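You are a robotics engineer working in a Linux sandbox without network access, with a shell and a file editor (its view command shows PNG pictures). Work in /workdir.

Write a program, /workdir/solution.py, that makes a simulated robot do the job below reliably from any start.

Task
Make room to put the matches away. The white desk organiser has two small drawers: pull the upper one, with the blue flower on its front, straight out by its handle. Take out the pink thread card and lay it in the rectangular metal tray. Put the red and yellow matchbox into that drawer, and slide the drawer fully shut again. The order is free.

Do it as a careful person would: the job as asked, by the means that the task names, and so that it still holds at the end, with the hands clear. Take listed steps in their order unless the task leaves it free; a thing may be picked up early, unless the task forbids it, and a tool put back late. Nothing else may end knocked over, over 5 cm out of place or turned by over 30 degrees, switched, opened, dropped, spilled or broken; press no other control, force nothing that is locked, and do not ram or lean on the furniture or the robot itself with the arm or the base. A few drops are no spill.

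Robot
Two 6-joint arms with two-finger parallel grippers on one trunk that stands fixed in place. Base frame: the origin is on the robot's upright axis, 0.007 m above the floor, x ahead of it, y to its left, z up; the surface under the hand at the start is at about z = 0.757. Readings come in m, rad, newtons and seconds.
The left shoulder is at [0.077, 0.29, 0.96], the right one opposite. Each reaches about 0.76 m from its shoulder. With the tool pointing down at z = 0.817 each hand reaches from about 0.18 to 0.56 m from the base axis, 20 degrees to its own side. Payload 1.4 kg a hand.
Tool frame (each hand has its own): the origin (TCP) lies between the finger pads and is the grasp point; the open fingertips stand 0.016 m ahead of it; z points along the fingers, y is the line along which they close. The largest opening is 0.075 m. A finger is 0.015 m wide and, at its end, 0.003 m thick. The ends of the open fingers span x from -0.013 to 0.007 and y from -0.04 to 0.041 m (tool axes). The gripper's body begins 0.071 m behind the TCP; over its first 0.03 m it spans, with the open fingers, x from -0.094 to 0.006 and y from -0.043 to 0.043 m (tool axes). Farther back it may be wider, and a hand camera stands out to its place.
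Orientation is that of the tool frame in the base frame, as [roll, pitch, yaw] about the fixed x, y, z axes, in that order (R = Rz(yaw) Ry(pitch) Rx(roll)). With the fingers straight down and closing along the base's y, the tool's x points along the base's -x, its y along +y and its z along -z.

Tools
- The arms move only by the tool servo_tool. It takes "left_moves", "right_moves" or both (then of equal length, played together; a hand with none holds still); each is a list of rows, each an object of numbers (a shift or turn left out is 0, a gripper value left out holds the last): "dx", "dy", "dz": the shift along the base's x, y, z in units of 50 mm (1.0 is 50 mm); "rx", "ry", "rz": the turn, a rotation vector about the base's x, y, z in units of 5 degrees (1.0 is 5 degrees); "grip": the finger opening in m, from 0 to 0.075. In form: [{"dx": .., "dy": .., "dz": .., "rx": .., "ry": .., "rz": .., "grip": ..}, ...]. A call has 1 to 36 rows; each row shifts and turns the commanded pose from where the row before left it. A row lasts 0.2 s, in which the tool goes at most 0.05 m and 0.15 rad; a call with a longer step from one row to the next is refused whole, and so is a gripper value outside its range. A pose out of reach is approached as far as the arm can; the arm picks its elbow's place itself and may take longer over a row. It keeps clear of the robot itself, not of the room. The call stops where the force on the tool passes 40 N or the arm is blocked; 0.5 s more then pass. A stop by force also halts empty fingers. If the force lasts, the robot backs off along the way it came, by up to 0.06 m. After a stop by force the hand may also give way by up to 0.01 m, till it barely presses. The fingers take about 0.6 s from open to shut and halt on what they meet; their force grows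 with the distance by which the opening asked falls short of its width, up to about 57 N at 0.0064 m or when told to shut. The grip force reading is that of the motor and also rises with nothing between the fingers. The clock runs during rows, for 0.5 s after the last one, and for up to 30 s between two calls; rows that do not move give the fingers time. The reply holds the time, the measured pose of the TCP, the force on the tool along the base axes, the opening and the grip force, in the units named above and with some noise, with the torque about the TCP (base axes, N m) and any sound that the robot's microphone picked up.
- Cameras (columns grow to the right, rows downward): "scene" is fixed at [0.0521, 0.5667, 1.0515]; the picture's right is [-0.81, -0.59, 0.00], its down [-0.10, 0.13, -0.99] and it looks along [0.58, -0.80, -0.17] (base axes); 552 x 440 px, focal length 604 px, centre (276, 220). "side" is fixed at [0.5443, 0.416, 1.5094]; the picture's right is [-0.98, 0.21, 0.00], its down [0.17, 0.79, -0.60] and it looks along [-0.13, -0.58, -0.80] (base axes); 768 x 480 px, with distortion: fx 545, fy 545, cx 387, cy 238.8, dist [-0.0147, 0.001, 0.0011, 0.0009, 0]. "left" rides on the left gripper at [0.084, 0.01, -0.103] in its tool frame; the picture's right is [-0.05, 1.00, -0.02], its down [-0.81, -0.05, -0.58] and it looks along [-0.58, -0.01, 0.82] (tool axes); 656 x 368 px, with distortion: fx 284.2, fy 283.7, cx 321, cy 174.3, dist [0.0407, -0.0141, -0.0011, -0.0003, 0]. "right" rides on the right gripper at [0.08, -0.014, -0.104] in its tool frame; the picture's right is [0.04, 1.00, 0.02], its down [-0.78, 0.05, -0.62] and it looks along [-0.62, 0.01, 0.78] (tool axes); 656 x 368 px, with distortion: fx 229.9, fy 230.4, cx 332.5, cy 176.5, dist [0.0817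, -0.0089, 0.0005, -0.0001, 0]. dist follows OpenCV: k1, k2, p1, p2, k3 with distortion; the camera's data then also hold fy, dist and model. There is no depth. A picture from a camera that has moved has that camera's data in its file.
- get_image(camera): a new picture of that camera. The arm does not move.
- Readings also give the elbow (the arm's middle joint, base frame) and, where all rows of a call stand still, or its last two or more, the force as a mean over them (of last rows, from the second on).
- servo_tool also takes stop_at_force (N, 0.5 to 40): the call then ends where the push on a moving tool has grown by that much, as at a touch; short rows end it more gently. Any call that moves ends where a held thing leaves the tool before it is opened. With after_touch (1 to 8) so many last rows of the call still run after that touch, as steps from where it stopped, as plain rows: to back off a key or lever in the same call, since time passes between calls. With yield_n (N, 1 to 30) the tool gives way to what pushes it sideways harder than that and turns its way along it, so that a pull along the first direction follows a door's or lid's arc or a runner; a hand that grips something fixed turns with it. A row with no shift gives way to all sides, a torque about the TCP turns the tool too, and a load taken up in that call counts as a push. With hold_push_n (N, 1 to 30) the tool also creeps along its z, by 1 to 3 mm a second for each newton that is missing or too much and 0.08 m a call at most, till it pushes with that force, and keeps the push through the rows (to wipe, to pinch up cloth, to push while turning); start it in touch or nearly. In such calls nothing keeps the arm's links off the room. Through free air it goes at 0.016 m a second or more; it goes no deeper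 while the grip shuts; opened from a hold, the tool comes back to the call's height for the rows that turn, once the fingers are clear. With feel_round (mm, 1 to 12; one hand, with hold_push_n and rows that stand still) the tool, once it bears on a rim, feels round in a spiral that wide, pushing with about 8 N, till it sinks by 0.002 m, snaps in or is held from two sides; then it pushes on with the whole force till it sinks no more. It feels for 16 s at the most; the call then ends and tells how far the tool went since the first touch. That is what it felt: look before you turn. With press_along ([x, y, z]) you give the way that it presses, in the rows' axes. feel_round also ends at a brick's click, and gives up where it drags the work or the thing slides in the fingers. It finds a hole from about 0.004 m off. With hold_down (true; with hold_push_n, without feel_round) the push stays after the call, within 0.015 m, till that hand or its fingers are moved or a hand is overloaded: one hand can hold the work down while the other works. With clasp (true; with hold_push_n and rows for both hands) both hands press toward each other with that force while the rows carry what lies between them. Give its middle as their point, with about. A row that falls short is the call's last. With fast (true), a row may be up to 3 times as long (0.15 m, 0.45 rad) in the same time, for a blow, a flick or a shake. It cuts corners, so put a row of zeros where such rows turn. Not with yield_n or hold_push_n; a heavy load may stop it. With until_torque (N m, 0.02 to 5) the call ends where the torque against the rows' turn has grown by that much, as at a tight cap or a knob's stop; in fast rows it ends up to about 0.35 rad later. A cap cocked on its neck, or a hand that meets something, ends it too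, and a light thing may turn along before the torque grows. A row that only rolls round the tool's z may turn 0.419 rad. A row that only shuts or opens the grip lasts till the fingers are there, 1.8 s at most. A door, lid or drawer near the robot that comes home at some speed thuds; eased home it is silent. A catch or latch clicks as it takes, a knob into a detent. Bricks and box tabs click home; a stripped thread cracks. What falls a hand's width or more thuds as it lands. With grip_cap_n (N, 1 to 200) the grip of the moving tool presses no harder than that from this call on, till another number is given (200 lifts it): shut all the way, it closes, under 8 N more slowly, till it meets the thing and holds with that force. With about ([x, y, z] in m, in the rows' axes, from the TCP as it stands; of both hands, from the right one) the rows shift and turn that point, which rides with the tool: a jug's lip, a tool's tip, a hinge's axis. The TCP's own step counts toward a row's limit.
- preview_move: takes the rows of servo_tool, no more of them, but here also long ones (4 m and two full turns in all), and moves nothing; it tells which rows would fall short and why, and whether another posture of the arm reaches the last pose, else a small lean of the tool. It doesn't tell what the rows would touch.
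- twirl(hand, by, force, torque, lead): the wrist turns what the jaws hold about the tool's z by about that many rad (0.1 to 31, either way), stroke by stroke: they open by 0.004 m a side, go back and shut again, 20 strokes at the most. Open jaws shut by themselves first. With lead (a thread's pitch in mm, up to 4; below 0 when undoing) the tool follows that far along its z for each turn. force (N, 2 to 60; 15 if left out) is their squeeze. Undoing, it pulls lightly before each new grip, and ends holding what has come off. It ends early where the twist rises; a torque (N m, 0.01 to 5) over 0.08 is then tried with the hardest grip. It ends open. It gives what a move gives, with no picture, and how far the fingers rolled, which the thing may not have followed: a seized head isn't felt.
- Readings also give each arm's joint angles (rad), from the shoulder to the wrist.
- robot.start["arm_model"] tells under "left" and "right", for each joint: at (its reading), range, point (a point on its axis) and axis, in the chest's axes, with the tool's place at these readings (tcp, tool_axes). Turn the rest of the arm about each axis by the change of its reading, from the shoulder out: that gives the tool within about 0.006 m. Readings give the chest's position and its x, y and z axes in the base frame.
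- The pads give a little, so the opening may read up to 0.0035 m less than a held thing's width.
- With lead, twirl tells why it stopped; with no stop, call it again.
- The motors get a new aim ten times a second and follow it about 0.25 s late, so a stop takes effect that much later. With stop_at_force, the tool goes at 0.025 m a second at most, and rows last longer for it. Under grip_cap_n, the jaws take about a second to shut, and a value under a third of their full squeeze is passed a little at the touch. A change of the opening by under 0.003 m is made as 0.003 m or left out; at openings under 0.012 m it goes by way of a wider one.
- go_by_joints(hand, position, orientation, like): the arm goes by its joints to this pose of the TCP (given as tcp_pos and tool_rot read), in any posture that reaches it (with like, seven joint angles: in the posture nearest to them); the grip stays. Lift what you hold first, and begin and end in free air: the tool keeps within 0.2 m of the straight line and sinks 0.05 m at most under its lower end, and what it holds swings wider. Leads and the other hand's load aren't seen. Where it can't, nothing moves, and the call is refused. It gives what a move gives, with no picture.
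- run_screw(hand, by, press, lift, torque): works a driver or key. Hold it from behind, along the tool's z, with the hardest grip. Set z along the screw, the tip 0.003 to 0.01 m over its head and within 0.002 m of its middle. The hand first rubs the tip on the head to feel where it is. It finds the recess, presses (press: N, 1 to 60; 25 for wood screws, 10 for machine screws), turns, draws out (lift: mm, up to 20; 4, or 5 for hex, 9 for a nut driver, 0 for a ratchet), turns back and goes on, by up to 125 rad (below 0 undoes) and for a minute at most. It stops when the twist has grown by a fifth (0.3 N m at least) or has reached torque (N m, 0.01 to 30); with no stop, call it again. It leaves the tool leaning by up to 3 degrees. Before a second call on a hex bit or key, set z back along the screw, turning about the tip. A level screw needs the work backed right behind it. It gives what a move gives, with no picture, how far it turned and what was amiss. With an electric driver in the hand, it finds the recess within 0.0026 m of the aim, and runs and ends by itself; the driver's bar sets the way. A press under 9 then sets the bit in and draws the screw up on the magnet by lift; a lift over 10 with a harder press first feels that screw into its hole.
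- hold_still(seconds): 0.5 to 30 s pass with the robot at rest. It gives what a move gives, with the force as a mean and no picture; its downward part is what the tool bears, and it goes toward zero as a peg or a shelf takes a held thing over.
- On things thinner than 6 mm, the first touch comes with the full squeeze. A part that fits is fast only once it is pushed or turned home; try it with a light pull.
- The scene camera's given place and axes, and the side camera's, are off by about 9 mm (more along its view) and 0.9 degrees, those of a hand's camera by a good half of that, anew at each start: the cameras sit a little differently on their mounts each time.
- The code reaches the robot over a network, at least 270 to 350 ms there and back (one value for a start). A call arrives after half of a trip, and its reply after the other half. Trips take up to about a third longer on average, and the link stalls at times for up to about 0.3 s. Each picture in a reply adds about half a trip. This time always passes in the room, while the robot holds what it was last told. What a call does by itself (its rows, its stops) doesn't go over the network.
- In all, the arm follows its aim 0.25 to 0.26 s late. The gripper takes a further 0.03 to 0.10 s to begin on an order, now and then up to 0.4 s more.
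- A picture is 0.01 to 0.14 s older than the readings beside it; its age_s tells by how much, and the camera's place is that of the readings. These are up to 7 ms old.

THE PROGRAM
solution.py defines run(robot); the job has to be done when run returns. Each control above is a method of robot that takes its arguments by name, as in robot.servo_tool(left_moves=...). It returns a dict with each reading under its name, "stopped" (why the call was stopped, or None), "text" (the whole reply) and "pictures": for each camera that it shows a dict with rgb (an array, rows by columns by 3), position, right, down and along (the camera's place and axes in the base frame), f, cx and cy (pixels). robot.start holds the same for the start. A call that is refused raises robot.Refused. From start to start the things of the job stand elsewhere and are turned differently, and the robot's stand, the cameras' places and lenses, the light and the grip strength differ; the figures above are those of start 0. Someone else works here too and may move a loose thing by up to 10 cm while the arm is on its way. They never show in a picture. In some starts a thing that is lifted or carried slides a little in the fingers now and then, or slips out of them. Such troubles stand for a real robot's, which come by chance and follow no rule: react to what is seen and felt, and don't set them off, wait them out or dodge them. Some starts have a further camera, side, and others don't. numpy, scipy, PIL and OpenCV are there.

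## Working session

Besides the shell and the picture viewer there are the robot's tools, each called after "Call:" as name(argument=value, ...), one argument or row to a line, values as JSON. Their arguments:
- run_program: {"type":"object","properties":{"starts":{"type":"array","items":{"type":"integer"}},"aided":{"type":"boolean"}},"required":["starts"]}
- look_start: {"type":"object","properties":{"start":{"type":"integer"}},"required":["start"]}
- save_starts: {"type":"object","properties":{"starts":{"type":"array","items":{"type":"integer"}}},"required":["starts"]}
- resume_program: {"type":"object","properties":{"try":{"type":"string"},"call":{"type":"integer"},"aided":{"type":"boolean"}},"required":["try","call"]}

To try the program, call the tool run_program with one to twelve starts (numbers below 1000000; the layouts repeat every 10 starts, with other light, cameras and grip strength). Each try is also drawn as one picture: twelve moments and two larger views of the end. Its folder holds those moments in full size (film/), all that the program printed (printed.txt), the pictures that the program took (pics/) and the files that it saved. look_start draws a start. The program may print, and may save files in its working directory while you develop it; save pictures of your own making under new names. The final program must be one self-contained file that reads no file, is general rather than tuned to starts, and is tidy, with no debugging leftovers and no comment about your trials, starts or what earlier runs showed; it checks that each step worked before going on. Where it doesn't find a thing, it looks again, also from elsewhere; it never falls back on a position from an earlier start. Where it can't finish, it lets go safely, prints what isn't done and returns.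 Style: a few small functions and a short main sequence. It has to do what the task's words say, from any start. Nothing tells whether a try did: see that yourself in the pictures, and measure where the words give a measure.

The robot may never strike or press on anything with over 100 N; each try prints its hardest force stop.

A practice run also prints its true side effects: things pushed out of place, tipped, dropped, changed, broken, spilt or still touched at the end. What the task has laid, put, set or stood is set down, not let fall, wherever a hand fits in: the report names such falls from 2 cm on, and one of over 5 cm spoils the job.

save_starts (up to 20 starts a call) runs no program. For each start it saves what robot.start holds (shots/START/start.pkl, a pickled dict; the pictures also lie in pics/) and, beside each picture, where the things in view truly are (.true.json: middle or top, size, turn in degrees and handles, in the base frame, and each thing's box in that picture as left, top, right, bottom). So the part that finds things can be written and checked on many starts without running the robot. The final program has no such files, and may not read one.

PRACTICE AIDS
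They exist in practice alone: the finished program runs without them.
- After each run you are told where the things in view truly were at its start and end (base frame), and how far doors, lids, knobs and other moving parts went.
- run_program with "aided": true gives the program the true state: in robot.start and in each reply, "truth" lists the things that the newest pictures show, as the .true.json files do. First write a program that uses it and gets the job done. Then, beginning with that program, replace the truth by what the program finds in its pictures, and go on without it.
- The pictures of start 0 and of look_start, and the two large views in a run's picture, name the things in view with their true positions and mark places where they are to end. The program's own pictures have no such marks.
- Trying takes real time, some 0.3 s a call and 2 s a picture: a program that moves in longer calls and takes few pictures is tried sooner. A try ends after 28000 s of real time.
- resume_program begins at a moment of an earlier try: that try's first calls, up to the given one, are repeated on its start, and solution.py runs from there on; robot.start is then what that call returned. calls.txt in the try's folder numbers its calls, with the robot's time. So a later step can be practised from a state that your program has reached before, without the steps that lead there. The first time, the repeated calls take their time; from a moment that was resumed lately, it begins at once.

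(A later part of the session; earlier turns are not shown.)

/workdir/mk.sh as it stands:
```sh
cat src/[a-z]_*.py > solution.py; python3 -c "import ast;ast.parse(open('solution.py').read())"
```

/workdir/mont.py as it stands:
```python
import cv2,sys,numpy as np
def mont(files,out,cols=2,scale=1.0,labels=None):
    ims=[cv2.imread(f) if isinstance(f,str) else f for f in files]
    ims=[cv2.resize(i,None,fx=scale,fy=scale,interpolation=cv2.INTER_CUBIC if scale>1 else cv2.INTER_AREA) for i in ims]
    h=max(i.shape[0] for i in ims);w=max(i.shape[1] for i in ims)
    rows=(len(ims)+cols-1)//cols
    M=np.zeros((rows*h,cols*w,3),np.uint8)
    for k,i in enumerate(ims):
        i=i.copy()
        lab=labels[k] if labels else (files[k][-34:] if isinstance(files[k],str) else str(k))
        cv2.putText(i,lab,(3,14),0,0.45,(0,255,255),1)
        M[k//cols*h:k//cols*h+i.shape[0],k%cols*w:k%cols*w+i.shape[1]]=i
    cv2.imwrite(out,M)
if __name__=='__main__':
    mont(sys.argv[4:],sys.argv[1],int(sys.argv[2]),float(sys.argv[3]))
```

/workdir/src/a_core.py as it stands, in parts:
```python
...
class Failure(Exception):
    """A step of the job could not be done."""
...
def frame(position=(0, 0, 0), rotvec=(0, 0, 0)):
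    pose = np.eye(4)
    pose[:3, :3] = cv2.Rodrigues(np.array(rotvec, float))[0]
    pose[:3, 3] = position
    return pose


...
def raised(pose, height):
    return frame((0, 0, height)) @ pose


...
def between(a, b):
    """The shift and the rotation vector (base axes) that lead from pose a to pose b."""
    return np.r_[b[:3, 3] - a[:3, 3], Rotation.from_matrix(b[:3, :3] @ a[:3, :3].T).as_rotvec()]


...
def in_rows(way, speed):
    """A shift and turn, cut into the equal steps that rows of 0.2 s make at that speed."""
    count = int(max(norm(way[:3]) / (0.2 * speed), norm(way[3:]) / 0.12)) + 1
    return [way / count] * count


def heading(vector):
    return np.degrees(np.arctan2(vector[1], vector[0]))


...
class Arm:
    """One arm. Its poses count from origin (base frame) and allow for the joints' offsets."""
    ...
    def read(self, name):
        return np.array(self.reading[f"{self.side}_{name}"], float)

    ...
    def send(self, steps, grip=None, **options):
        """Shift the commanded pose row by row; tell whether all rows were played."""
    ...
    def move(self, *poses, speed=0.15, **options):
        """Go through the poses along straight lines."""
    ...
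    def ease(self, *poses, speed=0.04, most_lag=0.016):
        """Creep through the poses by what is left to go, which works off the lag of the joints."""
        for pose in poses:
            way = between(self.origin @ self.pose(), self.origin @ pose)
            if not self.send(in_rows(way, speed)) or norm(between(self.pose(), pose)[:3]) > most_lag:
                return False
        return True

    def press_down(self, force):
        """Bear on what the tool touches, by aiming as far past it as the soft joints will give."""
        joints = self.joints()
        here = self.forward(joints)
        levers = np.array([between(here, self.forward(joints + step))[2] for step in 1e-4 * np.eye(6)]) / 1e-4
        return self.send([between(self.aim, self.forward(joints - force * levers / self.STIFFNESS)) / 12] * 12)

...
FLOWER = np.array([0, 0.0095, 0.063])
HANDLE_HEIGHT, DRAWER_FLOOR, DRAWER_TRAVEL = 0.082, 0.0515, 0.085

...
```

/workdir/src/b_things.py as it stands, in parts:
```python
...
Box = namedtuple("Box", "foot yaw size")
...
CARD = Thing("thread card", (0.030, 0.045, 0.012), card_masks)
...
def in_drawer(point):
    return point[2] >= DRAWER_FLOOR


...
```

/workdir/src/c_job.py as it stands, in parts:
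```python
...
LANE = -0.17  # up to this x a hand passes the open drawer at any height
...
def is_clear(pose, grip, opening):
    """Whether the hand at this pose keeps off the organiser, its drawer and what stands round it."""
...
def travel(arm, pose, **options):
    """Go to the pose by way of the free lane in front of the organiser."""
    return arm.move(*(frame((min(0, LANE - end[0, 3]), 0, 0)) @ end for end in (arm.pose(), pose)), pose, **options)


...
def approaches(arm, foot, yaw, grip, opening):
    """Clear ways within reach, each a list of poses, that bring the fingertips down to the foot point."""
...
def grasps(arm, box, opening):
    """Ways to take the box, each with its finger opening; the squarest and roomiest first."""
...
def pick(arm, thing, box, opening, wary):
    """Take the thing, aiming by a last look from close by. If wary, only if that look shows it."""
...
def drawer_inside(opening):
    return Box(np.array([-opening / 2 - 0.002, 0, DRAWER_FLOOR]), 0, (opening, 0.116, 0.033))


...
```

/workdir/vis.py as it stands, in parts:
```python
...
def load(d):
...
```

```bash
cd /workdir && cat src/c_job.py; cat src/z_dev.py; cat t11.py; cat off.py
```

```text
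# ---------------------------------------------------------------- getting about

TIP = frame((-0.0055, 0, -0.015))  # the tool's origin as seen from between the fingertips
BODY = np.array(list(product((-0.094, -0.06), (-0.043, -0.02, 0, 0.02, 0.043), (-0.071, -0.101))))  # tool frame
LOAD = np.array([(-0.024, y, 0.021) for y in (-0.02, 0, 0.02)])  # the far edge of a held thing
DRAWER_VIEW = hand_pose((-0.085, 0, 0.195), 0, 29)
LANE = -0.17  # up to this x a hand passes the open drawer at any height
SEARCH_PLACES = [(-0.2, -0.06, 0), (-0.18, -0.25, 0), (-0.1, -0.12, 0), (-0.28, 0.02, 0), (-0.28, -0.16, 0),
                 (-0.14, 0.04, 0), (-0.04, 0, DRAWER_FLOOR), (-0.2, -0.38, 0)]
FREE_PLACE = Box(np.array([-0.21, 0, 0]), 0, (0.12, 0.12, 0.02))


def is_clear(pose, grip, opening):
    """Whether the hand at this pose keeps off the organiser, its drawer and what stands round it."""
    front = -1000 * opening
    obstacles = np.array([((0, -65, 86), (120, 65, 118)), ((0, -330, 0), (120, 65, 46)),  # organiser
                          ((-6, -50, 118), (120, 42, 220)), ((-15, 68, 0), (200, 400, 330)),  # snow globe, rack
                          ((front - 12, -60, 46), (front + 2, 60, 85)), ((front, -60, 44), (0, 60, 47)),  # drawer
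                          ((front, -60, 46), (120, -58, 85)), ((front, 58, 46), (120, 60, 85))])
    wedges = [np.linspace(finger[0], finger[1:], 24).reshape(-1, 3) for finger in fingers(grip)]
    points = 1000 * apply(pose, np.vstack([BODY, *wedges] + [LOAD] * bool(grip)))[:, None]
    return not np.all((points > obstacles[:, 0] - 2) & (points < obstacles[:, 1] + 2), axis=2).any()


def travel(arm, pose, **options):
    """Go to the pose by way of the free lane in front of the organiser."""
    return arm.move(*(frame((min(0, LANE - end[0, 3]), 0, 0)) @ end for end in (arm.pose(), pose)), pose, **options)


def park(right):
    right.move(inv(right.origin) @ hand_pose((0.22, -0.45, 1.0), 0, 0))


def look_at(arm, place):
    """A picture of the place from as steeply above as the arm reaches."""
    for tilt in (15, 20, 25, 30, 35, 45):
        pose = hand_pose(place, arm.bearing(place), tilt) @ frame((0.015, 0, -0.15))
        if is_clear(pose, WIDE_OPEN, DRAWER_TRAVEL) and arm.reaches(pose):
            break
    travel(arm, DRAWER_VIEW if in_drawer(place) else pose)
    return arm.look()


def find(arm, thing, *likely_places):
    """Look round for the thing, and measure it in a picture aimed at it."""
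    for place in (*likely_places, *SEARCH_PLACES):
        for _ in range(3):
            box = spot(look_at(arm, place), thing)
            if box is None:
                break
            if norm(box.foot - place) < 0.04 or (in_drawer(place) and in_drawer(box.foot)):
                return box
            place = box.foot
    raise Failure(f"the {thing.name} is not to be seen")


# ---------------------------------------------------------------- finding the organiser

def survey(arm):
    """Look for the organiser from afar and put the arm's origin roughly there."""
    for position, yaw in (((0.40, 0.17, 0.18), 0), ((0.40, 0.05, 0.18), -15), ((0.40, 0.30, 0.18), 5),
                          ((0.44, 0.12, 0.16), 0), ((0.33, 0.20, 0.18), 0)):
        arm.move(hand_pose(position, yaw, 35), grip=WIDE_OPEN)
        fit = spot_organiser(arm.look())
        if fit:
            arm.origin = arm.origin @ upright(fit[1][:3, 3], heading(fit[1][:, 0]))
            return
    raise Failure("the organiser is not to be seen")


def study(arm, needed, viewpoints):
    """Calibrate the arm on so many good pictures of the organiser, and put its origin there."""
    views, sightings = [arm.look()], []
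    for viewpoint in viewpoints:
        arm.move(hand_pose(*viewpoint), grip=WIDE_OPEN)
        views.append(arm.look())
        fit = spot_organiser(views[-1], expected=np.eye(4))
        if fit:
            good = abs(edge_errors(views[-1], fit[1], fit[2])) < 1
            sightings.append((views[-1], [part[good] for part in fit[2]]))
        if len(sightings) == needed:
            arm.origin = arm.origin @ calibrate(arm, sightings, find_fingertips(views), fit[1])
            return
    raise Failure(f"the {arm.side} camera does not show the organiser clearly")


def get_bearings(left, right):
    park(right)
    survey(left)
    study(left, 4, [((-0.11, 0, 0.16), 0, 35), ((-0.11, 0.01, 0.115), -5, 38), ((-0.11, 0, 0.14), 0, 55, 45),
                    ((-0.10, -0.01, 0.115), 5, 70, 90), ((-0.11, -0.03, 0.14), 8, 65, 70),
                    ((-0.10, -0.02, 0.15), 0, 45, 25), ((-0.12, -0.02, 0.14), 0, 38)])
    left.move(hand_pose((-0.12, 0.12, 0.16), 10, 55, 45))
    right.origin = left.origin
    study(right, 3, [((-0.13, -0.20, 0.18), 35, 35), ((-0.08, -0.16, 0.16), 30, 42),
                     ((-0.09, -0.15, 0.17), 20, 42, -30), ((-0.11, -0.16, 0.15), 28, 42, -15),
                     ((-0.11, -0.18, 0.15), 35, 40), ((-0.12, -0.15, 0.17), 25, 38)])
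    right.move(STANDBY)


# ---------------------------------------------------------------- the drawer

HOLD = hand_pose((0.068, -0.212, 0.057), 35, 62, -90) @ TIP  # fingers across a partition of the low half
STANDBY = frame((-0.16, -0.08, 0.11)) @ HOLD
HALF_TURNED = hand_pose((-0.14, 0, 0.16), 10, 55, 45)


def inspect_drawer(left, right):
    """How far the drawer stands out. Both origins follow the organiser if it has slid."""
    for position in ((-0.11, 0, 0.16), (-0.13, -0.04, 0.17), (-0.13, 0.02, 0.14)):
        travel(left, hand_pose(position, 0, 35), grip=WIDE_OPEN)
        view = left.look()
        organiser = track_organiser(view)
        opening = None if organiser is None else drawer_opening(view, organiser)
        if opening is not None:
            for arm in (left, right):
                arm.origin = arm.origin @ upright((*organiser[:2, 3], 0), heading(organiser[:, 0]))
            return np.clip(opening, 0, DRAWER_TRAVEL)
    raise Failure("the drawer is not to be seen")


def front_pose(arm):
    """The fingertips level at the foot of the drawers' front, one above the other."""
    for yaw, tilt in ((20, 80), (28, 80), (28, 74), (28, 68)):
        pose = hand_pose((0, -0.015, 0), yaw, tilt, 90) @ TIP
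        if arm.reaches(*(frame((x, 0, HANDLE_HEIGHT)) @ pose for x in (0, -DRAWER_TRAVEL - 0.03))):
            return pose
    raise Failure("the drawer is out of reach")


def pull(arm, front, opening):
    """Pinch the handle and draw the drawer out to its stop."""
    def at(x):
        return frame((x, 0, HANDLE_HEIGHT)) @ front

    away = at(-DRAWER_TRAVEL - 0.03)
    arm.move(HALF_TURNED, raised(away, 0.02), at(-opening - 0.03), grip=0.024)
    if arm.ease(at(-opening - 0.018), at(-opening - 0.004)):
        arm.set_grip(0, grip_cap_n=35)
        pinched, way = arm.pose(), opening - DRAWER_TRAVEL - 0.001
        if 0.0015 < arm.read("grip_width") < 0.008:
            arm.ease(*(frame((share * way, 0, 0)) @ pinched for share in (0.3, 0.8, 1)), most_lag=0.04)
        arm.set_grip(0.03)
    arm.move(away, raised(away, 0.02), HALF_TURNED, speed=0.1)


def push(arm, front, opening):
    """Ease the drawer home with the shut fingers on its front, under the handle."""
    def at(x):
        return frame((x, 0, FLOWER[2])) @ front

    away = at(-DRAWER_TRAVEL - 0.03)
    arm.move(HALF_TURNED, raised(away, 0.02), at(-opening - 0.03), grip=0)
    if arm.ease(at(-opening - 0.016), at(-0.6 * opening - 0.01), at(-0.01), most_lag=0.04):
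        arm.ease(at(0.0015), speed=0.008)
    arm.move(away, raised(away, 0.02), HALF_TURNED, speed=0.1)


def slide_drawer(left, right, slide, is_there):
    """Pull or push the drawer, with the organiser held down, till it is seen to be there."""
    opening = inspect_drawer(left, right)
    for force in (17, 22, 26, 28):
        if is_there(opening):
            break
        front = front_pose(left)
        right.move(STANDBY, frame((-0.06, -0.04, 0.06)) @ HOLD, raised(HOLD, 0.025), grip=0)
        if right.ease(raised(HOLD, 0.012), HOLD) and right.press_down(force):
            slide(left, front, opening)
        right.move(HOLD, raised(HOLD, 0.03), speed=0.07)
        right.move(frame((-0.06, -0.04, 0.06)) @ HOLD, STANDBY)
        opening = inspect_drawer(left, right)
    park(right)
    if not is_there(opening):
        raise Failure(f"the drawer stays {opening:.3f} m open")
    return opening


def open_drawer(left, right):
    return slide_drawer(left, right, pull, lambda opening: opening > DRAWER_TRAVEL - 0.006)


def shut_drawer(left, right):
    return slide_drawer(left, right, push, lambda opening: opening < 0.0012)


# ---------------------------------------------------------------- picking and placing

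def approaches(arm, foot, yaw, grip, opening):
    """Clear ways within reach, each a list of poses, that bring the fingertips down to the foot point."""
    heights = (0.052 if in_drawer(foot) else 0.04, 0.028, 0.012)
    for tilt, back in product((36, 40, 44, 49, 55, 30) if in_drawer(foot) else (36, 40, 44, 30, 22), (0, 0.02, 0.04)):
        way = [upright(foot, yaw) @ hand_pose((0.002 - back * bool(height), 0, 0.002 + height), 0, tilt) @ TIP
               for height in (*heights, 0)]
        if all(is_clear(pose, grip, opening) for pose in way) and arm.reaches(way[0], way[-1]):
            yield way


def grasps(arm, box, opening):
    """Ways to take the box, each with its finger opening; the squarest and roomiest first."""
    bearing = 0 if in_drawer(box.foot) else arm.bearing(box.foot)
    sides = sorted((((box.yaw + 90 * k - bearing + 90) % 180 - 90, box.size[1 - k]) for k in (0, 1)),
                   key=lambda side: abs(side[0]) + 1000 * side[1])
    for skew, (turn, width), spare in product((0, -8, 8, -16, 16), sides, (0.04, 0.02, 0.014)):
        grip = min(width + spare, WIDE_OPEN)
        if abs(turn + skew) < 65:
            for way in approaches(arm, box.foot, bearing + turn + skew, grip, opening):
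                yield way, grip


def drag(arm, box, opening):
    """Draw a thing that the fingers can't get round into the open, with their tips on its top."""
    goal = drawer_inside(opening).foot if in_drawer(box.foot) else (LANE, box.foot[1], 0)
    shift = frame(goal - box.foot)
    for nearer, yaw in product((0.002, 0.009), (0, 15, -15)):
        for way in approaches(arm, box.foot + (-nearer, 0, box.size[2]), yaw, 0, opening):
            if is_clear(shift @ way[-1], 0, opening):
                if travel(arm, way[0], grip=0) and arm.ease(*way[1:]) and arm.press_down(3):
                    arm.send(in_rows(between(arm.origin, arm.origin @ shift), 0.025))
                    way = [shift @ raised(way[-1], height) for height in (0.04, 0)]
                arm.move(*way[::-1], speed=0.06)
                return
    raise Failure("there is no room for the fingers")


def pick(arm, thing, box, opening, wary):
    """Take the thing, aiming by a last look from close by. If wary, only if that look shows it."""
    way, grip = next(grasps(arm, box, opening), (None, None))
    if way is None:
        return drag(arm, box, opening)
    travel(arm, way[0], grip=grip)
    seen = spot(arm.look(), thing)
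    if seen and norm(seen.foot - box.foot) < 0.014:
        way = [frame(seen.foot - box.foot) @ pose for pose in way]
    elif wary:
        return
    if arm.ease(*way[1:]):
        arm.set_grip(0, grip_cap_n=10)
    arm.move(*way[-2::-1], speed=0.06)


def lay(arm, place, opening):
    """Set the held thing down as near the middle of the place as the arm reaches; tell if it was."""
    grip = arm.read("grip_width") + 0.014
    room = np.maximum(np.divide(place.size[:2], 2) - 0.042, 0)
    offsets = sorted(product(np.linspace(-room[0], room[0], 7), np.linspace(-room[1], room[1], 3), (0,)), key=norm)
    way = next((way for foot in apply(upright(place.foot, place.yaw), offsets) for way in
                approaches(arm, foot, 0 if in_drawer(foot) else arm.bearing(foot), grip, opening)), None)
    if way is None:
        raise Failure("its place is out of reach")
    if not (arm.holding() and travel(arm, way[0])):
        return False
    down = arm.ease(*way[1:]) and arm.holding()
    if down:
        arm.set_grip(grip)
    arm.move(*way[-2::-1], speed=0.06)
    return down


def bring(arm, thing, likely_place, locate_place, opening):
    """Carry the thing over, again if it is missed or slips, till it is seen to lie in its place."""
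    laid = False
    for _ in range(8):
        if not arm.holding():
            arm.set_grip(WIDE_OPEN)
            box = find(arm, thing, likely_place)
            if laid and lies_in(box, locate_place(box.foot)):
                return
            pick(arm, thing, box, opening, wary=norm(box.foot - likely_place) > 0.004)
            laid, likely_place = False, box.foot
        if arm.holding():
            place = locate_place()
            laid = lay(arm, place, opening)
            likely_place = place.foot if laid else arm.pose()[:3, 3] * [1, 1, 0]
    raise Failure(f"the {thing.name} keeps slipping away")


# ---------------------------------------------------------------- the job

def drawer_inside(opening):
    return Box(np.array([-opening / 2 - 0.002, 0, DRAWER_FLOOR]), 0, (opening, 0.116, 0.033))


def run(robot):
    left, right = Arm(robot, "left"), Arm(robot, "right")
    try:
        get_bearings(left, right)
        opening = open_drawer(left, right)
        drawer = drawer_inside(opening)
        bring(left, CARD, drawer.foot, lambda *near: find(left, TRAY, *near), opening)
        bring(left, MATCHBOX, SEARCH_PLACES[0], lambda *near: drawer, opening)
        shut_drawer(left, right)
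        print("done")
    except Failure as trouble:
        print("Not done:", trouble)


# ================= dev harness
import pickle, traceback, sys as _sys
np.set_printoptions(precision=4,suppress=True,linewidth=200)
LOG=[]; TR={}; STATE={}
def say(*a):
    with open('say.txt','a') as f: print(*a,file=f)
def _mm(a,b):
    e=between(a,b); return np.r_[e[:3]*1000,np.degrees(e[3:])].round(1)
def _v(a,k=1000): return '('+' '.join('%.0f'%(x*k) for x in a)+')'
def _where():
    f=_sys._getframe(2); names=[]
    while f and f.f_code.co_name!='run':
        if not f.f_code.co_name.startswith(('_','<')) and f.f_code.co_name not in ('send','look','move'): names.append(f.f_code.co_name)
        f=f.f_back
    return '/'.join(names[::-1][-2:])
class _Rec:
    def __init__(s,robot):
        s.robot=robot; s.start=robot.start; s.Refused=robot.Refused; s.note('start',robot.start)
    def note(s,tag,r):
        r=dict(r); LOG.append((tag,r))
        for side in ('left','right'):
            a=STATE.get(side)
            if a is not None: r['calib'+side]=(a.offsets.copy(),a.mount_error.copy()); r['origin'+side]=a.origin.copy()
        for t in r.get('truth',[]):
            if 'centre' in t: TR[t['name']]=t
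    def __getattr__(s,name):
        def _call(**kw):
            r=getattr(s.robot,name)(**kw); s.note(_where(),r)
            return r
        return _call
_init,_send,_cal,_run,_spot,_so,_to,_do=Arm.__init__,Arm.send,calibrate,run,spot,spot_organiser,track_organiser,drawer_opening
def _i(s,robot,side): _init(s,robot,side); STATE[side]=s
def _s(s,steps,*a,**kw):
    ok=_send(s,steps,*a,**kw); p=s.pose(); r=s.reading
    extra=[l for l in r['text'].split('\n') if any(w in l.lower() for w in ('sound','heard','reach','left the','slid'))]
    say(len(LOG)-1,s.side[0].upper(),LOG[-1][0],'t%.0f'%r['clock'],'tip',_v(apply(p,(.0055,0,.015))),'lag',_v(_mm(s.read_pose(),s.aim)[:3],1),'F',_v(s.read('wrist_force'),1),'g%.1f'%(1000*s.read('grip_width')),s.read('grip_force'),'' if ok else '!!',r['stopped'] or '',*extra)
    return ok
def _c(arm,S,*a):
    O=_cal(arm,S,*a); B=arm.origin@O
    say('CAL O',B[:3,3],round(heading(B[:,0]),1),'dq',np.degrees(arm.offsets).round(1),'mount',_mm(np.eye(4),arm.mount_error),[round(float(edge_errors(v,O,m).std()),2) for v,m in S])
    return O
def _true(name):
    name={'tray':'cooling tray','thread card':'pink thread card'}.get(name,name)
    if name not in TR or 'upper organiser drawer' not in TR: return ''
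    d=TR['upper organiser drawer']; a=np.array(d['axis']); yaw=np.degrees(np.arcsin(-a[1]))
    O=upright(np.array(d['handles'][0])-a*(0.006+d['now'])-[0,0,0.082],yaw); t=TR[name]
    return 'true %s %.0f tilt %s'%(_v(apply(inv(O),t['centre'])),(t['yaw']-yaw+(90 if name[0]!='c' else 0))%180,t['tilt'])
def spot(view,thing):
    b=_spot(view,thing); say(len(LOG)-1,'SPOT',thing.name,b and '%s %.0f h%.0f'%(_v(b.foot),b.yaw,b.size[2]*1000),'q%.2f'%(1000*getattr(view,'least',0)),_true(thing.name)); return b
def spot_organiser(*a,**k):
    f=_so(*a,**k); say(len(LOG)-1,'ORG',f and round(f[0],2)); return f
def track_organiser(v):
    p=_to(v); say(len(LOG)-1,'TRACK',None if p is None else _mm(np.eye(4),p)); return p
def drawer_opening(*a):
    o=_do(*a); say(len(LOG)-1,'OPENING',o and round(o*1000,1),TR.get('upper organiser drawer',{}).get('now','')); return o
Arm.__init__,Arm.send,calibrate=_i,_s,_c
def run(robot):
    try: _run(_Rec(robot))
    except Exception: say(traceback.format_exc()); print(traceback.format_exc()[-300:])
    finally: pickle.dump(LOG,open('log.pkl','wb'))
from off import *
for d in OLD+sorted(glob.glob('runs/009*')):
    arm,V=(oldviews if d in OLD else views)(d); o=d
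    for i,v in enumerate(V):
        if d not in OLD and i<7: continue
        for name,th in (('matchbox',MATCHBOX),('pink thread card',CARD)):
            b=spot(v,th)
            if b:
                p,y=true(v.tr,name) if name in v.tr else (np.zeros(3),0); e=(b.foot-p)[:2]*1000
                o+=f' | {i}{name[0]} q{v.least*1000:.1f} h{b.size[2]*1000:.0f} {e[0]:.0f},{e[1]:.0f},{(b.yaw-y)%180-90:.0f}'
    print(o)
lay_=pickle.load(open('lay.pkl','rb'))
O,tr=lay_[0]; rb=types.SimpleNamespace(start=pickle.load(open(f'shots/0/start.pkl','rb'))); L=Arm(rb,'left'); L.origin=O
tl=lambda p: round(np.degrees(np.arccos(-p[2,2])))
for x in range(6,-66,-10):
    o=f'{x:4d} '
    for y in range(33,-34,-11):
        b=Box(np.array([x/1000,y/1000,DRAWER_FLOOR]),12,CARD.size); t=time.time()
        w,g=next(grasps(L,b,.084),(None,None))
        if w: o+=f'  t{tl(w[0])} y{heading(w[0][:,2]):3.0f} g{g*1000:.0f}'
        else:
            sh=frame(drawer_inside(.084).foot-b.foot)
            w=next((w for n,yaw in product((.002,.009),(0,15,-15)) for w in approaches(L,b.foot+(-n,0,.012),yaw,0,.084) if is_clear(sh@w[-1],0,.084)),None)
            o+=f'  drag t{tl(w[0])} {heading(w[0][:,2]):3.0f}' if w else '  NONE        '
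    print(o)
"offline helpers: rebuild Views from logs"
import pickle,glob,sys,types,time
import numpy as np, cv2
from mont import mont
np.set_printoptions(precision=4,suppress=True,linewidth=200)
for f in sorted(glob.glob('src/[a-y]*.py')): exec(open(f).read())
def views(d,side='left'):
    L=pickle.load(open(d+'/log.pkl','rb')); rb=types.SimpleNamespace(start=L[0][1]); arm=Arm(rb,side); out=[]; tr={}; n=0
    for tag,r in L:
        for t in r.get('truth',[]):
            if 'centre' in t: tr.setdefault(t['name'],t)
    for k,(tag,r) in enumerate(L):
        if 'left_tcp_pos' in r: arm.reading=r
        if 'calib'+side in r: arm.offsets,arm.mount_error=r['calib'+side]
        elif 'calib' in r and side=='left': arm.offsets,arm.mount_error=r['calib']
        if 'origin'+side in r: arm.origin=r['origin'+side]
        for t in r.get('truth',[]):
            if 'centre' in t: tr[t['name']]=t
        if side in r.get('pictures',{}):
            v=View(arm,r['pictures'][side]); v.k=k; v.tag=tag; v.tr=dict(tr); v.raw=r['pictures'][side]['rgb']; v.org=r.get('org' if side=='left' else 'rorg'); v.origin=arm.origin; v.reading=arm.reading; out.append(v)
    return arm,out
def orgT(tr):
    d=tr['upper organiser drawer']; a=np.array(d['axis']); yaw=np.degrees(np.arcsin(-a[1]))
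    return upright(np.array(d['handles'][0])-a*(0.006+d['now'])-[0,0,0.082],yaw)
def true(tr,name):
    O=orgT(tr); t=tr[name]; return apply(inv(O),t['centre']), t['yaw']-heading(O[:,0])
def mm(a,b): 
    e=between(a,b); return np.r_[e[:3]*1000,np.degrees(e[3:])].round(1)
def bgr(v): return np.ascontiguousarray(v.raw[...,::-1])
def up(v): return np.ascontiguousarray(bgr(v)[::-1,::-1])
def outl(v,*masks):
    im=bgr(v).copy()
    for m,c in zip(masks,[(0,255,0),(255,255,0),(255,0,0)]): cv2.drawContours(im,cv2.findContours(np.uint8(m),cv2.RETR_LIST,cv2.CHAIN_APPROX_NONE)[0],-1,c,1)
    return np.ascontiguousarray(im[::-1,::-1])
def draw(v,items,s=1,im=None,flip=False):
    im=cv2.resize(bgr(v),None,fx=s,fy=s,interpolation=cv2.INTER_CUBIC) if im is None else im
    for k,(pose,P) in enumerate(items):
        for u in v.project(pose,P):
            if np.all(abs(u)<3000): cv2.circle(im,tuple(((u+.5)*s).astype(int).tolist()),1,[(0,255,0),(255,255,0),(0,0,255),(255,0,0)][k%4],-1)
    return im
def crop(v,items,s=3,pad=15,dots=True):
    im=draw(v,items if dots else [],s); u=np.vstack([v.project(p,P) for p,P in items])
    a=np.clip(u.min(0)-pad,0,None); b=u.max(0)+pad
    return im[int(a[1]*s):int(b[1]*s),int(a[0]*s):int(b[0]*s)][::-1,::-1]
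def oldviews(d):
    "views of the runs made before the origin moved to the organiser"
    arm,V=views(d)
    if '004_' in d:
        idx=(5,8,9,10); tips=find_fingertips(V[1:6]); O=spot_organiser(V[idx[0]])[1]; S=[]
        for i in idx:
            V[i].place_camera(); f=spot_organiser(V[i],O)
            if f:
                m=f[2]; ok=abs(edge_errors(V[i],f[1],m))<1; S.append((V[i],[a[ok] for a in m])); O=calibrate(arm,S,tips,O)
        arm.origin=arm.origin@O
    else: arm.origin=V[-1].org
    for v in V: v.place_camera()
    return arm,V
OLD=[f'runs/004_start{s}' for s in (11,12,13,15,19,20)]+['runs/006_start11','runs/008_start12','runs/008_start19']
```

```bash
cd /workdir && python3 - <<'E'
import re
s=open('src/c_job.py').read()
s=s.replace('''        if abs(turn + skew) < 65:
            for way''','''        span = abs(box.foot[1]) + grip / 2 * np.cos(np.radians(turn + skew))
        if abs(turn + skew) < 65 and not (in_drawer(box.foot) and span > DRAWER_WIDTH / 2):
            for way''')
s=s.replace("(opening, 0.116, 0.033)","(opening, DRAWER_WIDTH, 0.033)")
old=s[s.index("def drag("):s.index("def pick(")]
new='''def drags(arm, box, opening):
    """Ways to set the shut fingers on the box, each with a shift toward the open."""
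    goal = drawer_inside(opening).foot if in_drawer(box.foot) else (LANE, box.foot[1], 0)
    for share, off_middle, yaw in product((1, 0.6), (-0.002, -0.009, 0.005), (0, 15, -15)):
        shift = frame(share * (goal - box.foot))
        for way in approaches(arm, box.foot + (off_middle, 0, box.size[2]), yaw, 0, opening):
            if is_clear(shift @ way[-1], 0, opening):
                yield way, shift


def drag(arm, box, opening):
    """Draw a thing that the fingers can't get round into the open, with their tips on its top."""
    way, shift = next(drags(arm, box, opening), (None, None))
    if way is None:
        raise Failure("there is no room for the fingers")
    if travel(arm, way[0], grip=0) and arm.ease(*way[1:]) and arm.press_down(3):
        arm.send(in_rows(between(arm.origin, arm.origin @ shift), 0.025))
        way = [shift @ raised(way[-1], height) for height in (0.04, 0)]
    arm.move(*way[::-1], speed=0.06)


'''
s=s.replace(old,new)
open('src/c_job.py','w').write(s)
s=open('src/a_core.py').read()
s=s.replace("HANDLE_HEIGHT, DRAWER_FLOOR, DRAWER_TRAVEL = 0.082, 0.0515, 0.085","HANDLE_HEIGHT, DRAWER_FLOOR, DRAWER_WIDTH, DRAWER_TRAVEL = 0.082, 0.0515, 0.116, 0.085")
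open('src/a_core.py','w').write(s)
E
cat > t14.py <<'E'
from off import *
lay_=pickle.load(open('lay.pkl','rb'))
for st in (0,):
  O,tr=lay_[st]; rb=types.SimpleNamespace(start=pickle.load(open(f'shots/{st}/start.pkl','rb'))); L=Arm(rb,'left'); L.origin=O
  tl=lambda p: round(np.degrees(np.arccos(-p[2,2])))
  for x in range(6,-66,-10):
    o=f'{x:4d} '
    for y in range(33,-34,-11):
        b=Box(np.array([x/1000,y/1000,DRAWER_FLOOR]),12,CARD.size); t=time.time()
        w,g=next(grasps(L,b,.084),(None,None))
        if w: o+=f'  t{tl(w[0])} y{heading(w[0][:,2]):3.0f} g{g*1000:.0f}    '
        else:
            w,sh=next(drags(L,b,.084),(None,None))
            o+=f'  drag t{tl(w[0])} {heading(w[0][:,2]):3.0f} {norm(sh[:3,3])*1000:.0f}' if w else '  NONE           '
        o+=f'({time.time()-t:.1f})'
    print(o)
E
python3 t14.py
```

```text
   6   NONE           (0.1)  drag t55   0 33(0.2)  drag t55   0 31(0.3)  drag t55   0 30(0.3)  drag t55   0 31(0.3)  drag t55   0 33(0.2)  drag t55   0 36(0.2)
  -4   drag t55   0 52(0.0)  drag t55   0 46(0.1)  drag t55   0 41(0.1)  t55 y  4 g59    (0.1)  drag t55   0 41(0.1)  drag t55   0 46(0.1)  drag t55   0 52(0.0)
 -14   drag t55   0 45(0.0)  drag t49   0 37(0.1)  drag t49   0 32(0.1)  t55 y  4 g59    (0.1)  drag t49   0 32(0.1)  drag t49   0 37(0.1)  drag t49   0 45(0.0)
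 -24   drag t49   0 39(0.0)  drag t44   0 30(0.1)  t49 y 12 g65    (0.0)  t49 y 12 g59    (0.0)  drag t44   0 23(0.1)  drag t44   0 30(0.1)  drag t44   0 39(0.0)
 -34   drag t44   0 34(0.0)  drag t40   0 24(0.1)  t40 y  4 g59    (0.1)  t40 y  4 g65    (0.0)  t40 y -4 g59    (0.1)  drag t40   0 24(0.1)  drag t40   0 34(0.0)
 -44   drag t40   0 33(0.0)  drag t36   0 22(0.1)  t40 y 12 g59    (0.0)  t40 y 12 g59    (0.0)  t36 y -4 g59    (0.1)  drag t36   0 22(0.1)  drag t36   0 33(0.0)
 -54   drag t36   0 34(0.0)  drag t36   0 24(0.1)  t36 y  4 g59    (0.1)  t36 y  4 g75    (0.0)  t36 y -4 g59    (0.1)  drag t36   0 24(0.1)  drag t36   0 34(0.0)
 -64   drag t40   0 39(0.2)  drag t40   0 30(0.3)  drag t40   0 23(0.3)  drag t40   0 20(0.3)  drag t40   0 23(0.3)  drag t40   0 30(0.3)  drag t40   0 39(0.2)
```

```bash
cd /workdir && sh mk.sh
```

```text
(no output)
```

Call:
run_program(
  starts=[11,13,14,15],
  aided=true,
)

```text
start 11: the program ran to its end; ended at 298 s after 144 calls; force stops 0; side effects: matchbox tipped; picture: runs/010_start11/film.png
truly, at the start (base frame, m): upper organiser drawer middle [0.626, 0.163, 0.819], slid to 0.0 (shut 0.0, open 0.085); pink thread card middle [0.619, 0.156, 0.818], turned -78.0 degrees; candle tray top [0.463, -0.059, 0.764], turned 1.0 degrees; matchbox middle [0.453, 0.159, 0.77], turned -131.0 degrees; foil mould middle [0.387, 0.298, 0.763], turned -64.0 degrees; foil mould middle [0.269, 0.313, 0.763], turned 95.0 degrees; foil mould middle [0.362, 0.359, 0.763], turned -124.0 degrees; foil mould middle [0.438, 0.337, 0.763], turned 137.0 degrees; cooling tray middle [0.463, -0.059, 0.768], turned 1.0 degrees; tabbed wick middle [0.51, 0.302, 0.762], turned 153.0 degrees; foil mould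 middle [0.459, 0.374, 0.763], turned 18.0 degrees; tabbed wick middle [0.524, 0.3, 0.763], turned -9.0 degrees; foil mould middle [0.384, 0.43, 0.763], turned -70.0 degrees; tabbed wick middle [0.518, 0.311, 0.762], turned 40.0 degrees; foil mould middle [0.428, 0.415, 0.763], turned 54.0 degrees; tabbed wick middle [0.512, 0.341, 0.77], turned -5.0 degrees
truly, at the end (base frame, m): upper organiser drawer middle [0.616, 0.159, 0.819], slid to 0.024 (shut 0.0, open 0.085); pink thread card middle [0.456, -0.06, 0.77], turned -129.0 degrees; candle tray top [0.46, -0.06, 0.764], turned 1.0 degrees; matchbox middle [0.584, 0.16, 0.839], turned -99.0 degrees; flower snow globe middle [0.63, 0.153, 0.91], turned -99.0 degrees; putty tube middle [0.646, 0.265, 0.916], turned -1.0 degrees; epoxy sachet middle [0.633, 0.287, 0.91], turned -2.0 degrees; super glue tube middle [0.62, 0.308, 0.914], turned -3.0 degrees; tabbed wick middle [0.51, 0.302, 0.762], turned 153.0 degrees; tabbed wick middle [0.524, 0.3, 0.763], turned -9.0 degrees; tabbed wick middle [0.518, 0.311, 0.762], turned 40.0 degrees; foil mould middle [0.387, 0.298, 0.763], turned -64.0 degrees; sponge middle [0.296, -0.403, 0.777]; lower organiser drawer middle [0.64, 0.155, 0.776], slid to 0.0 (shut 0.0, open 0.085); desk organiser middle [0.638, 0.071, 0.819], turned -99.0 degrees; foil mould middle [0.438, 0.337, 0.763], turned 137.0 degrees
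truly, parts that move: upper organiser drawer slides from 0 (shut) to 85 (open) mm: 0 at the start, 0 to 84.4 on the way, 24 at the end; lower organiser drawer slides from 0 (shut) to 85 (open) mm: 0 at the start, 0 to 0 on the way, 0 at the end
Not done: the drawer stays 0.023 m open

start 13: the program ran to its end; ended at 230 s after 115 calls; force stops 0; side effects: none; picture: runs/010_start13/film.png
truly, at the start (base frame, m): upper organiser drawer middle [0.65, 0.144, 0.819], slid to 0.0 (shut 0.0, open 0.085); pink thread card middle [0.643, 0.136, 0.818], turned -74.0 degrees; candle tray top [0.486, -0.186, 0.765], turned 168.0 degrees; matchbox middle [0.295, -0.037, 0.771], turned -29.0 degrees; foil mould middle [0.358, 0.276, 0.764], turned 45.0 degrees; foil mould middle [0.461, 0.247, 0.764], turned -106.0 degrees; foil mould middle [0.425, 0.325, 0.764], turned -94.0 degrees; foil mould middle [0.477, 0.313, 0.764], turned 113.0 degrees; foil mould middle [0.481, 0.361, 0.764], turned 20.0 degrees; foil mould middle [0.404, 0.414, 0.764], turned -68.0 degrees; tabbed wick middle [0.534, 0.291, 0.762], turned 155.0 degrees; foil mould middle [0.449, 0.401, 0.764], turned 56.0 degrees; wax-filled foil mould middle [0.344, 0.441, 0.764], turned 94.0 degrees; tabbed wick middle [0.548, 0.289, 0.763], turned -7.0 degrees; tabbed wick middle [0.541, 0.3, 0.762], turned 42.0 degrees; tabbed wick middle [0.534, 0.329, 0.77], turned -3.0 degrees
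truly, at the end (base frame, m): upper organiser drawer middle [0.646, 0.141, 0.819], slid to 0.0005 (shut 0.0, open 0.085); pink thread card middle [0.492, -0.188, 0.771], turned -136.0 degrees; candle tray top [0.486, -0.186, 0.765], turned 168.0 degrees; matchbox middle [0.628, 0.14, 0.822], turned 2.0 degrees; flower snow globe middle [0.638, 0.137, 0.91], turned -89.0 degrees; foil mould middle [0.461, 0.247, 0.764], turned -106.0 degrees; eraser middle [0.639, 0.154, 0.775], turned -97.0 degrees; lower organiser drawer middle [0.647, 0.141, 0.776], slid to 0.0 (shut 0.0, open 0.085); tabbed wick middle [0.534, 0.291, 0.762], turned 155.0 degrees; tabbed wick middle [0.548, 0.289, 0.763], turned -7.0 degrees; putty tube middle [0.672, 0.259, 0.916], turned 1.0 degrees; desk organiser middle [0.659, 0.058, 0.82], turned -89.0 degrees; epoxy sachet middle [0.657, 0.28, 0.911], turned 0.0 degrees; super glue tube middle [0.644, 0.3, 0.915], turned -1.0 degrees; foil mould middle [0.477, 0.313, 0.764], turned 113.0 degrees; tabbed wick middle [0.541, 0.3, 0.762], turned 42.0 degrees
truly, parts that move: upper organiser drawer slides from 0 (shut) to 85 (open) mm: 0 at the start, 0 to 82.8 on the way, 0.5 at the end; lower organiser drawer slides from 0 (shut) to 85 (open) mm: 0 at the start, 0 to 0 on the way, 0 at the end
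done

start 14: the program ran to its end; ended at 211 s after 106 calls; force stops 0; side effects: none; picture: runs/010_start14/film.png
truly, at the start (base frame, m): upper organiser drawer middle [0.632, 0.222, 0.821], slid to 0.0 (shut 0.0, open 0.085); pink thread card middle [0.625, 0.214, 0.82], turned -74.0 degrees; candle tray top [0.439, -0.071, 0.767], turned -135.0 degrees; matchbox middle [0.445, 0.17, 0.773], turned -166.0 degrees; cooling tray middle [0.439, -0.071, 0.771], turned -135.0 degrees; foil mould middle [0.313, 0.365, 0.766], turned 70.0 degrees; foil mould middle [0.408, 0.329, 0.766], turned -80.0 degrees; foil mould middle [0.383, 0.408, 0.766], turned -110.0 degrees; foil mould middle [0.428, 0.392, 0.766], turned 142.0 degrees; foil mould middle [0.366, 0.479, 0.766], turned -65.0 degrees; foil mould middle [0.446, 0.431, 0.766], turned 23.0 degrees; tabbed wick middle [0.503, 0.364, 0.764], turned 159.0 degrees; wax-filled foil mould middle [0.304, 0.503, 0.766], turned 97.0 degrees; foil mould middle [0.411, 0.469, 0.766], turned 60.0 degrees; tabbed wick middle [0.516, 0.363, 0.766], turned -4.0 degrees; tabbed wick middle [0.509, 0.373, 0.764], turned 45.0 degrees
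truly, at the end (base frame, m): upper organiser drawer middle [0.635, 0.222, 0.821], slid to 0.0 (shut 0.0, open 0.085); pink thread card middle [0.444, -0.093, 0.773], turned -140.0 degrees; candle tray top [0.439, -0.07, 0.767], turned -135.0 degrees; matchbox middle [0.626, 0.22, 0.824], turned -177.0 degrees; flower snow globe middle [0.626, 0.217, 0.913], turned -87.0 degrees; foil mould middle [0.408, 0.329, 0.766], turned -80.0 degrees; putty tube middle [0.642, 0.339, 0.918], turned 4.0 degrees; epoxy sachet middle [0.626, 0.36, 0.913], turned 3.0 degrees; tabbed wick middle [0.503, 0.364, 0.764], turned 159.0 degrees; eraser middle [0.627, 0.235, 0.777], turned -95.0 degrees; tabbed wick middle [0.516, 0.363, 0.766], turned -4.0 degrees; lower organiser drawer middle [0.635, 0.222, 0.778], slid to 0.0 (shut 0.0, open 0.085); super glue tube middle [0.611, 0.379, 0.917], turned 2.0 degrees; desk organiser middle [0.651, 0.139, 0.822], turned -87.0 degrees; tabbed wick middle [0.509, 0.373, 0.764], turned 45.0 degrees; foil mould middle [0.428, 0.392, 0.766], turned 142.0 degrees
truly, parts that move: upper organiser drawer slides from 0 (shut) to 85 (open) mm: 0 at the start, 0 to 84.1 on the way, 0 at the end; lower organiser drawer slides from 0 (shut) to 85 (open) mm: 0 at the start, 0 to 0 on the way, 0 at the end
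done

start 15: the program ran to its end; ended at 201 s after 126 calls; force stops 0; side effects: none; picture: runs/010_start15/film.png
truly, at the start (base frame, m): upper organiser drawer middle [0.644, 0.191, 0.817], slid to 0.0 (shut 0.0, open 0.085); pink thread card middle [0.637, 0.185, 0.816], turned -82.0 degrees; candle tray top [0.302, -0.053, 0.763], turned -173.0 degrees; matchbox middle [0.313, 0.181, 0.769], turned -176.0 degrees; cooling tray middle [0.302, -0.053, 0.767], turned -173.0 degrees; foil mould middle [0.297, 0.321, 0.762], turned 5.0 degrees; foil mould middle [0.379, 0.336, 0.762], turned -53.0 degrees; foil mould middle [0.406, 0.383, 0.762], turned -69.0 degrees; foil mould middle [0.467, 0.371, 0.762], turned 111.0 degrees; foil mould middle [0.4, 0.465, 0.762], turned -80.0 degrees; wax-filled foil mould middle [0.348, 0.503, 0.762], turned 91.0 degrees; foil mould middle [0.481, 0.415, 0.762], turned 17.0 degrees; foil mould middle [0.451, 0.457, 0.762], turned 53.0 degrees; tabbed wick middle [0.53, 0.342, 0.76], turned 152.0 degrees; foil mould middle [0.386, 0.519, 0.762], turned 126.0 degrees; tabbed wick middle [0.544, 0.34, 0.762], turned -10.0 degrees
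truly, at the end (base frame, m): upper organiser drawer middle [0.561, 0.196, 0.817], slid to 0.0822 (shut 0.0, open 0.085); pink thread card middle [0.321, -0.054, 0.769], turned -147.0 degrees; candle tray top [0.303, -0.053, 0.763], turned -173.0 degrees; matchbox middle [0.313, 0.181, 0.769], turned -176.0 degrees; upper organiser drawer top [0.566, 0.196, 0.808], turned -93.0 degrees; foil mould middle [0.297, 0.321, 0.762], turned 5.0 degrees; foil mould middle [0.379, 0.336, 0.762], turned -53.0 degrees; foil mould middle [0.406, 0.383, 0.762], turned -69.0 degrees; cooling tray middle [0.303, -0.053, 0.767], turned -173.0 degrees; sponge middle [0.302, -0.359, 0.775]; foil mould middle [0.467, 0.371, 0.762], turned 111.0 degrees; tabbed wick middle [0.53, 0.342, 0.76], turned 152.0 degrees; plastic wax scraper middle [0.384, -0.443, 0.766], turned 78.0 degrees; tabbed wick middle [0.544, 0.34, 0.762], turned -10.0 degrees; tabbed wick middle [0.538, 0.351, 0.76], turned 39.0 degrees; foil mould middle [0.481, 0.415, 0.762], turned 17.0 degrees
truly, parts that move: upper organiser drawer slides from 0 (shut) to 85 (open) mm: 0 at the start, 0 to 82.2 on the way, 82.2 at the end; lower organiser drawer slides from 0 (shut) to 85 (open) mm: 0 at the start, 0 to 0 on the way, 0 at the end
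Not done: the matchbox keeps slipping away
```

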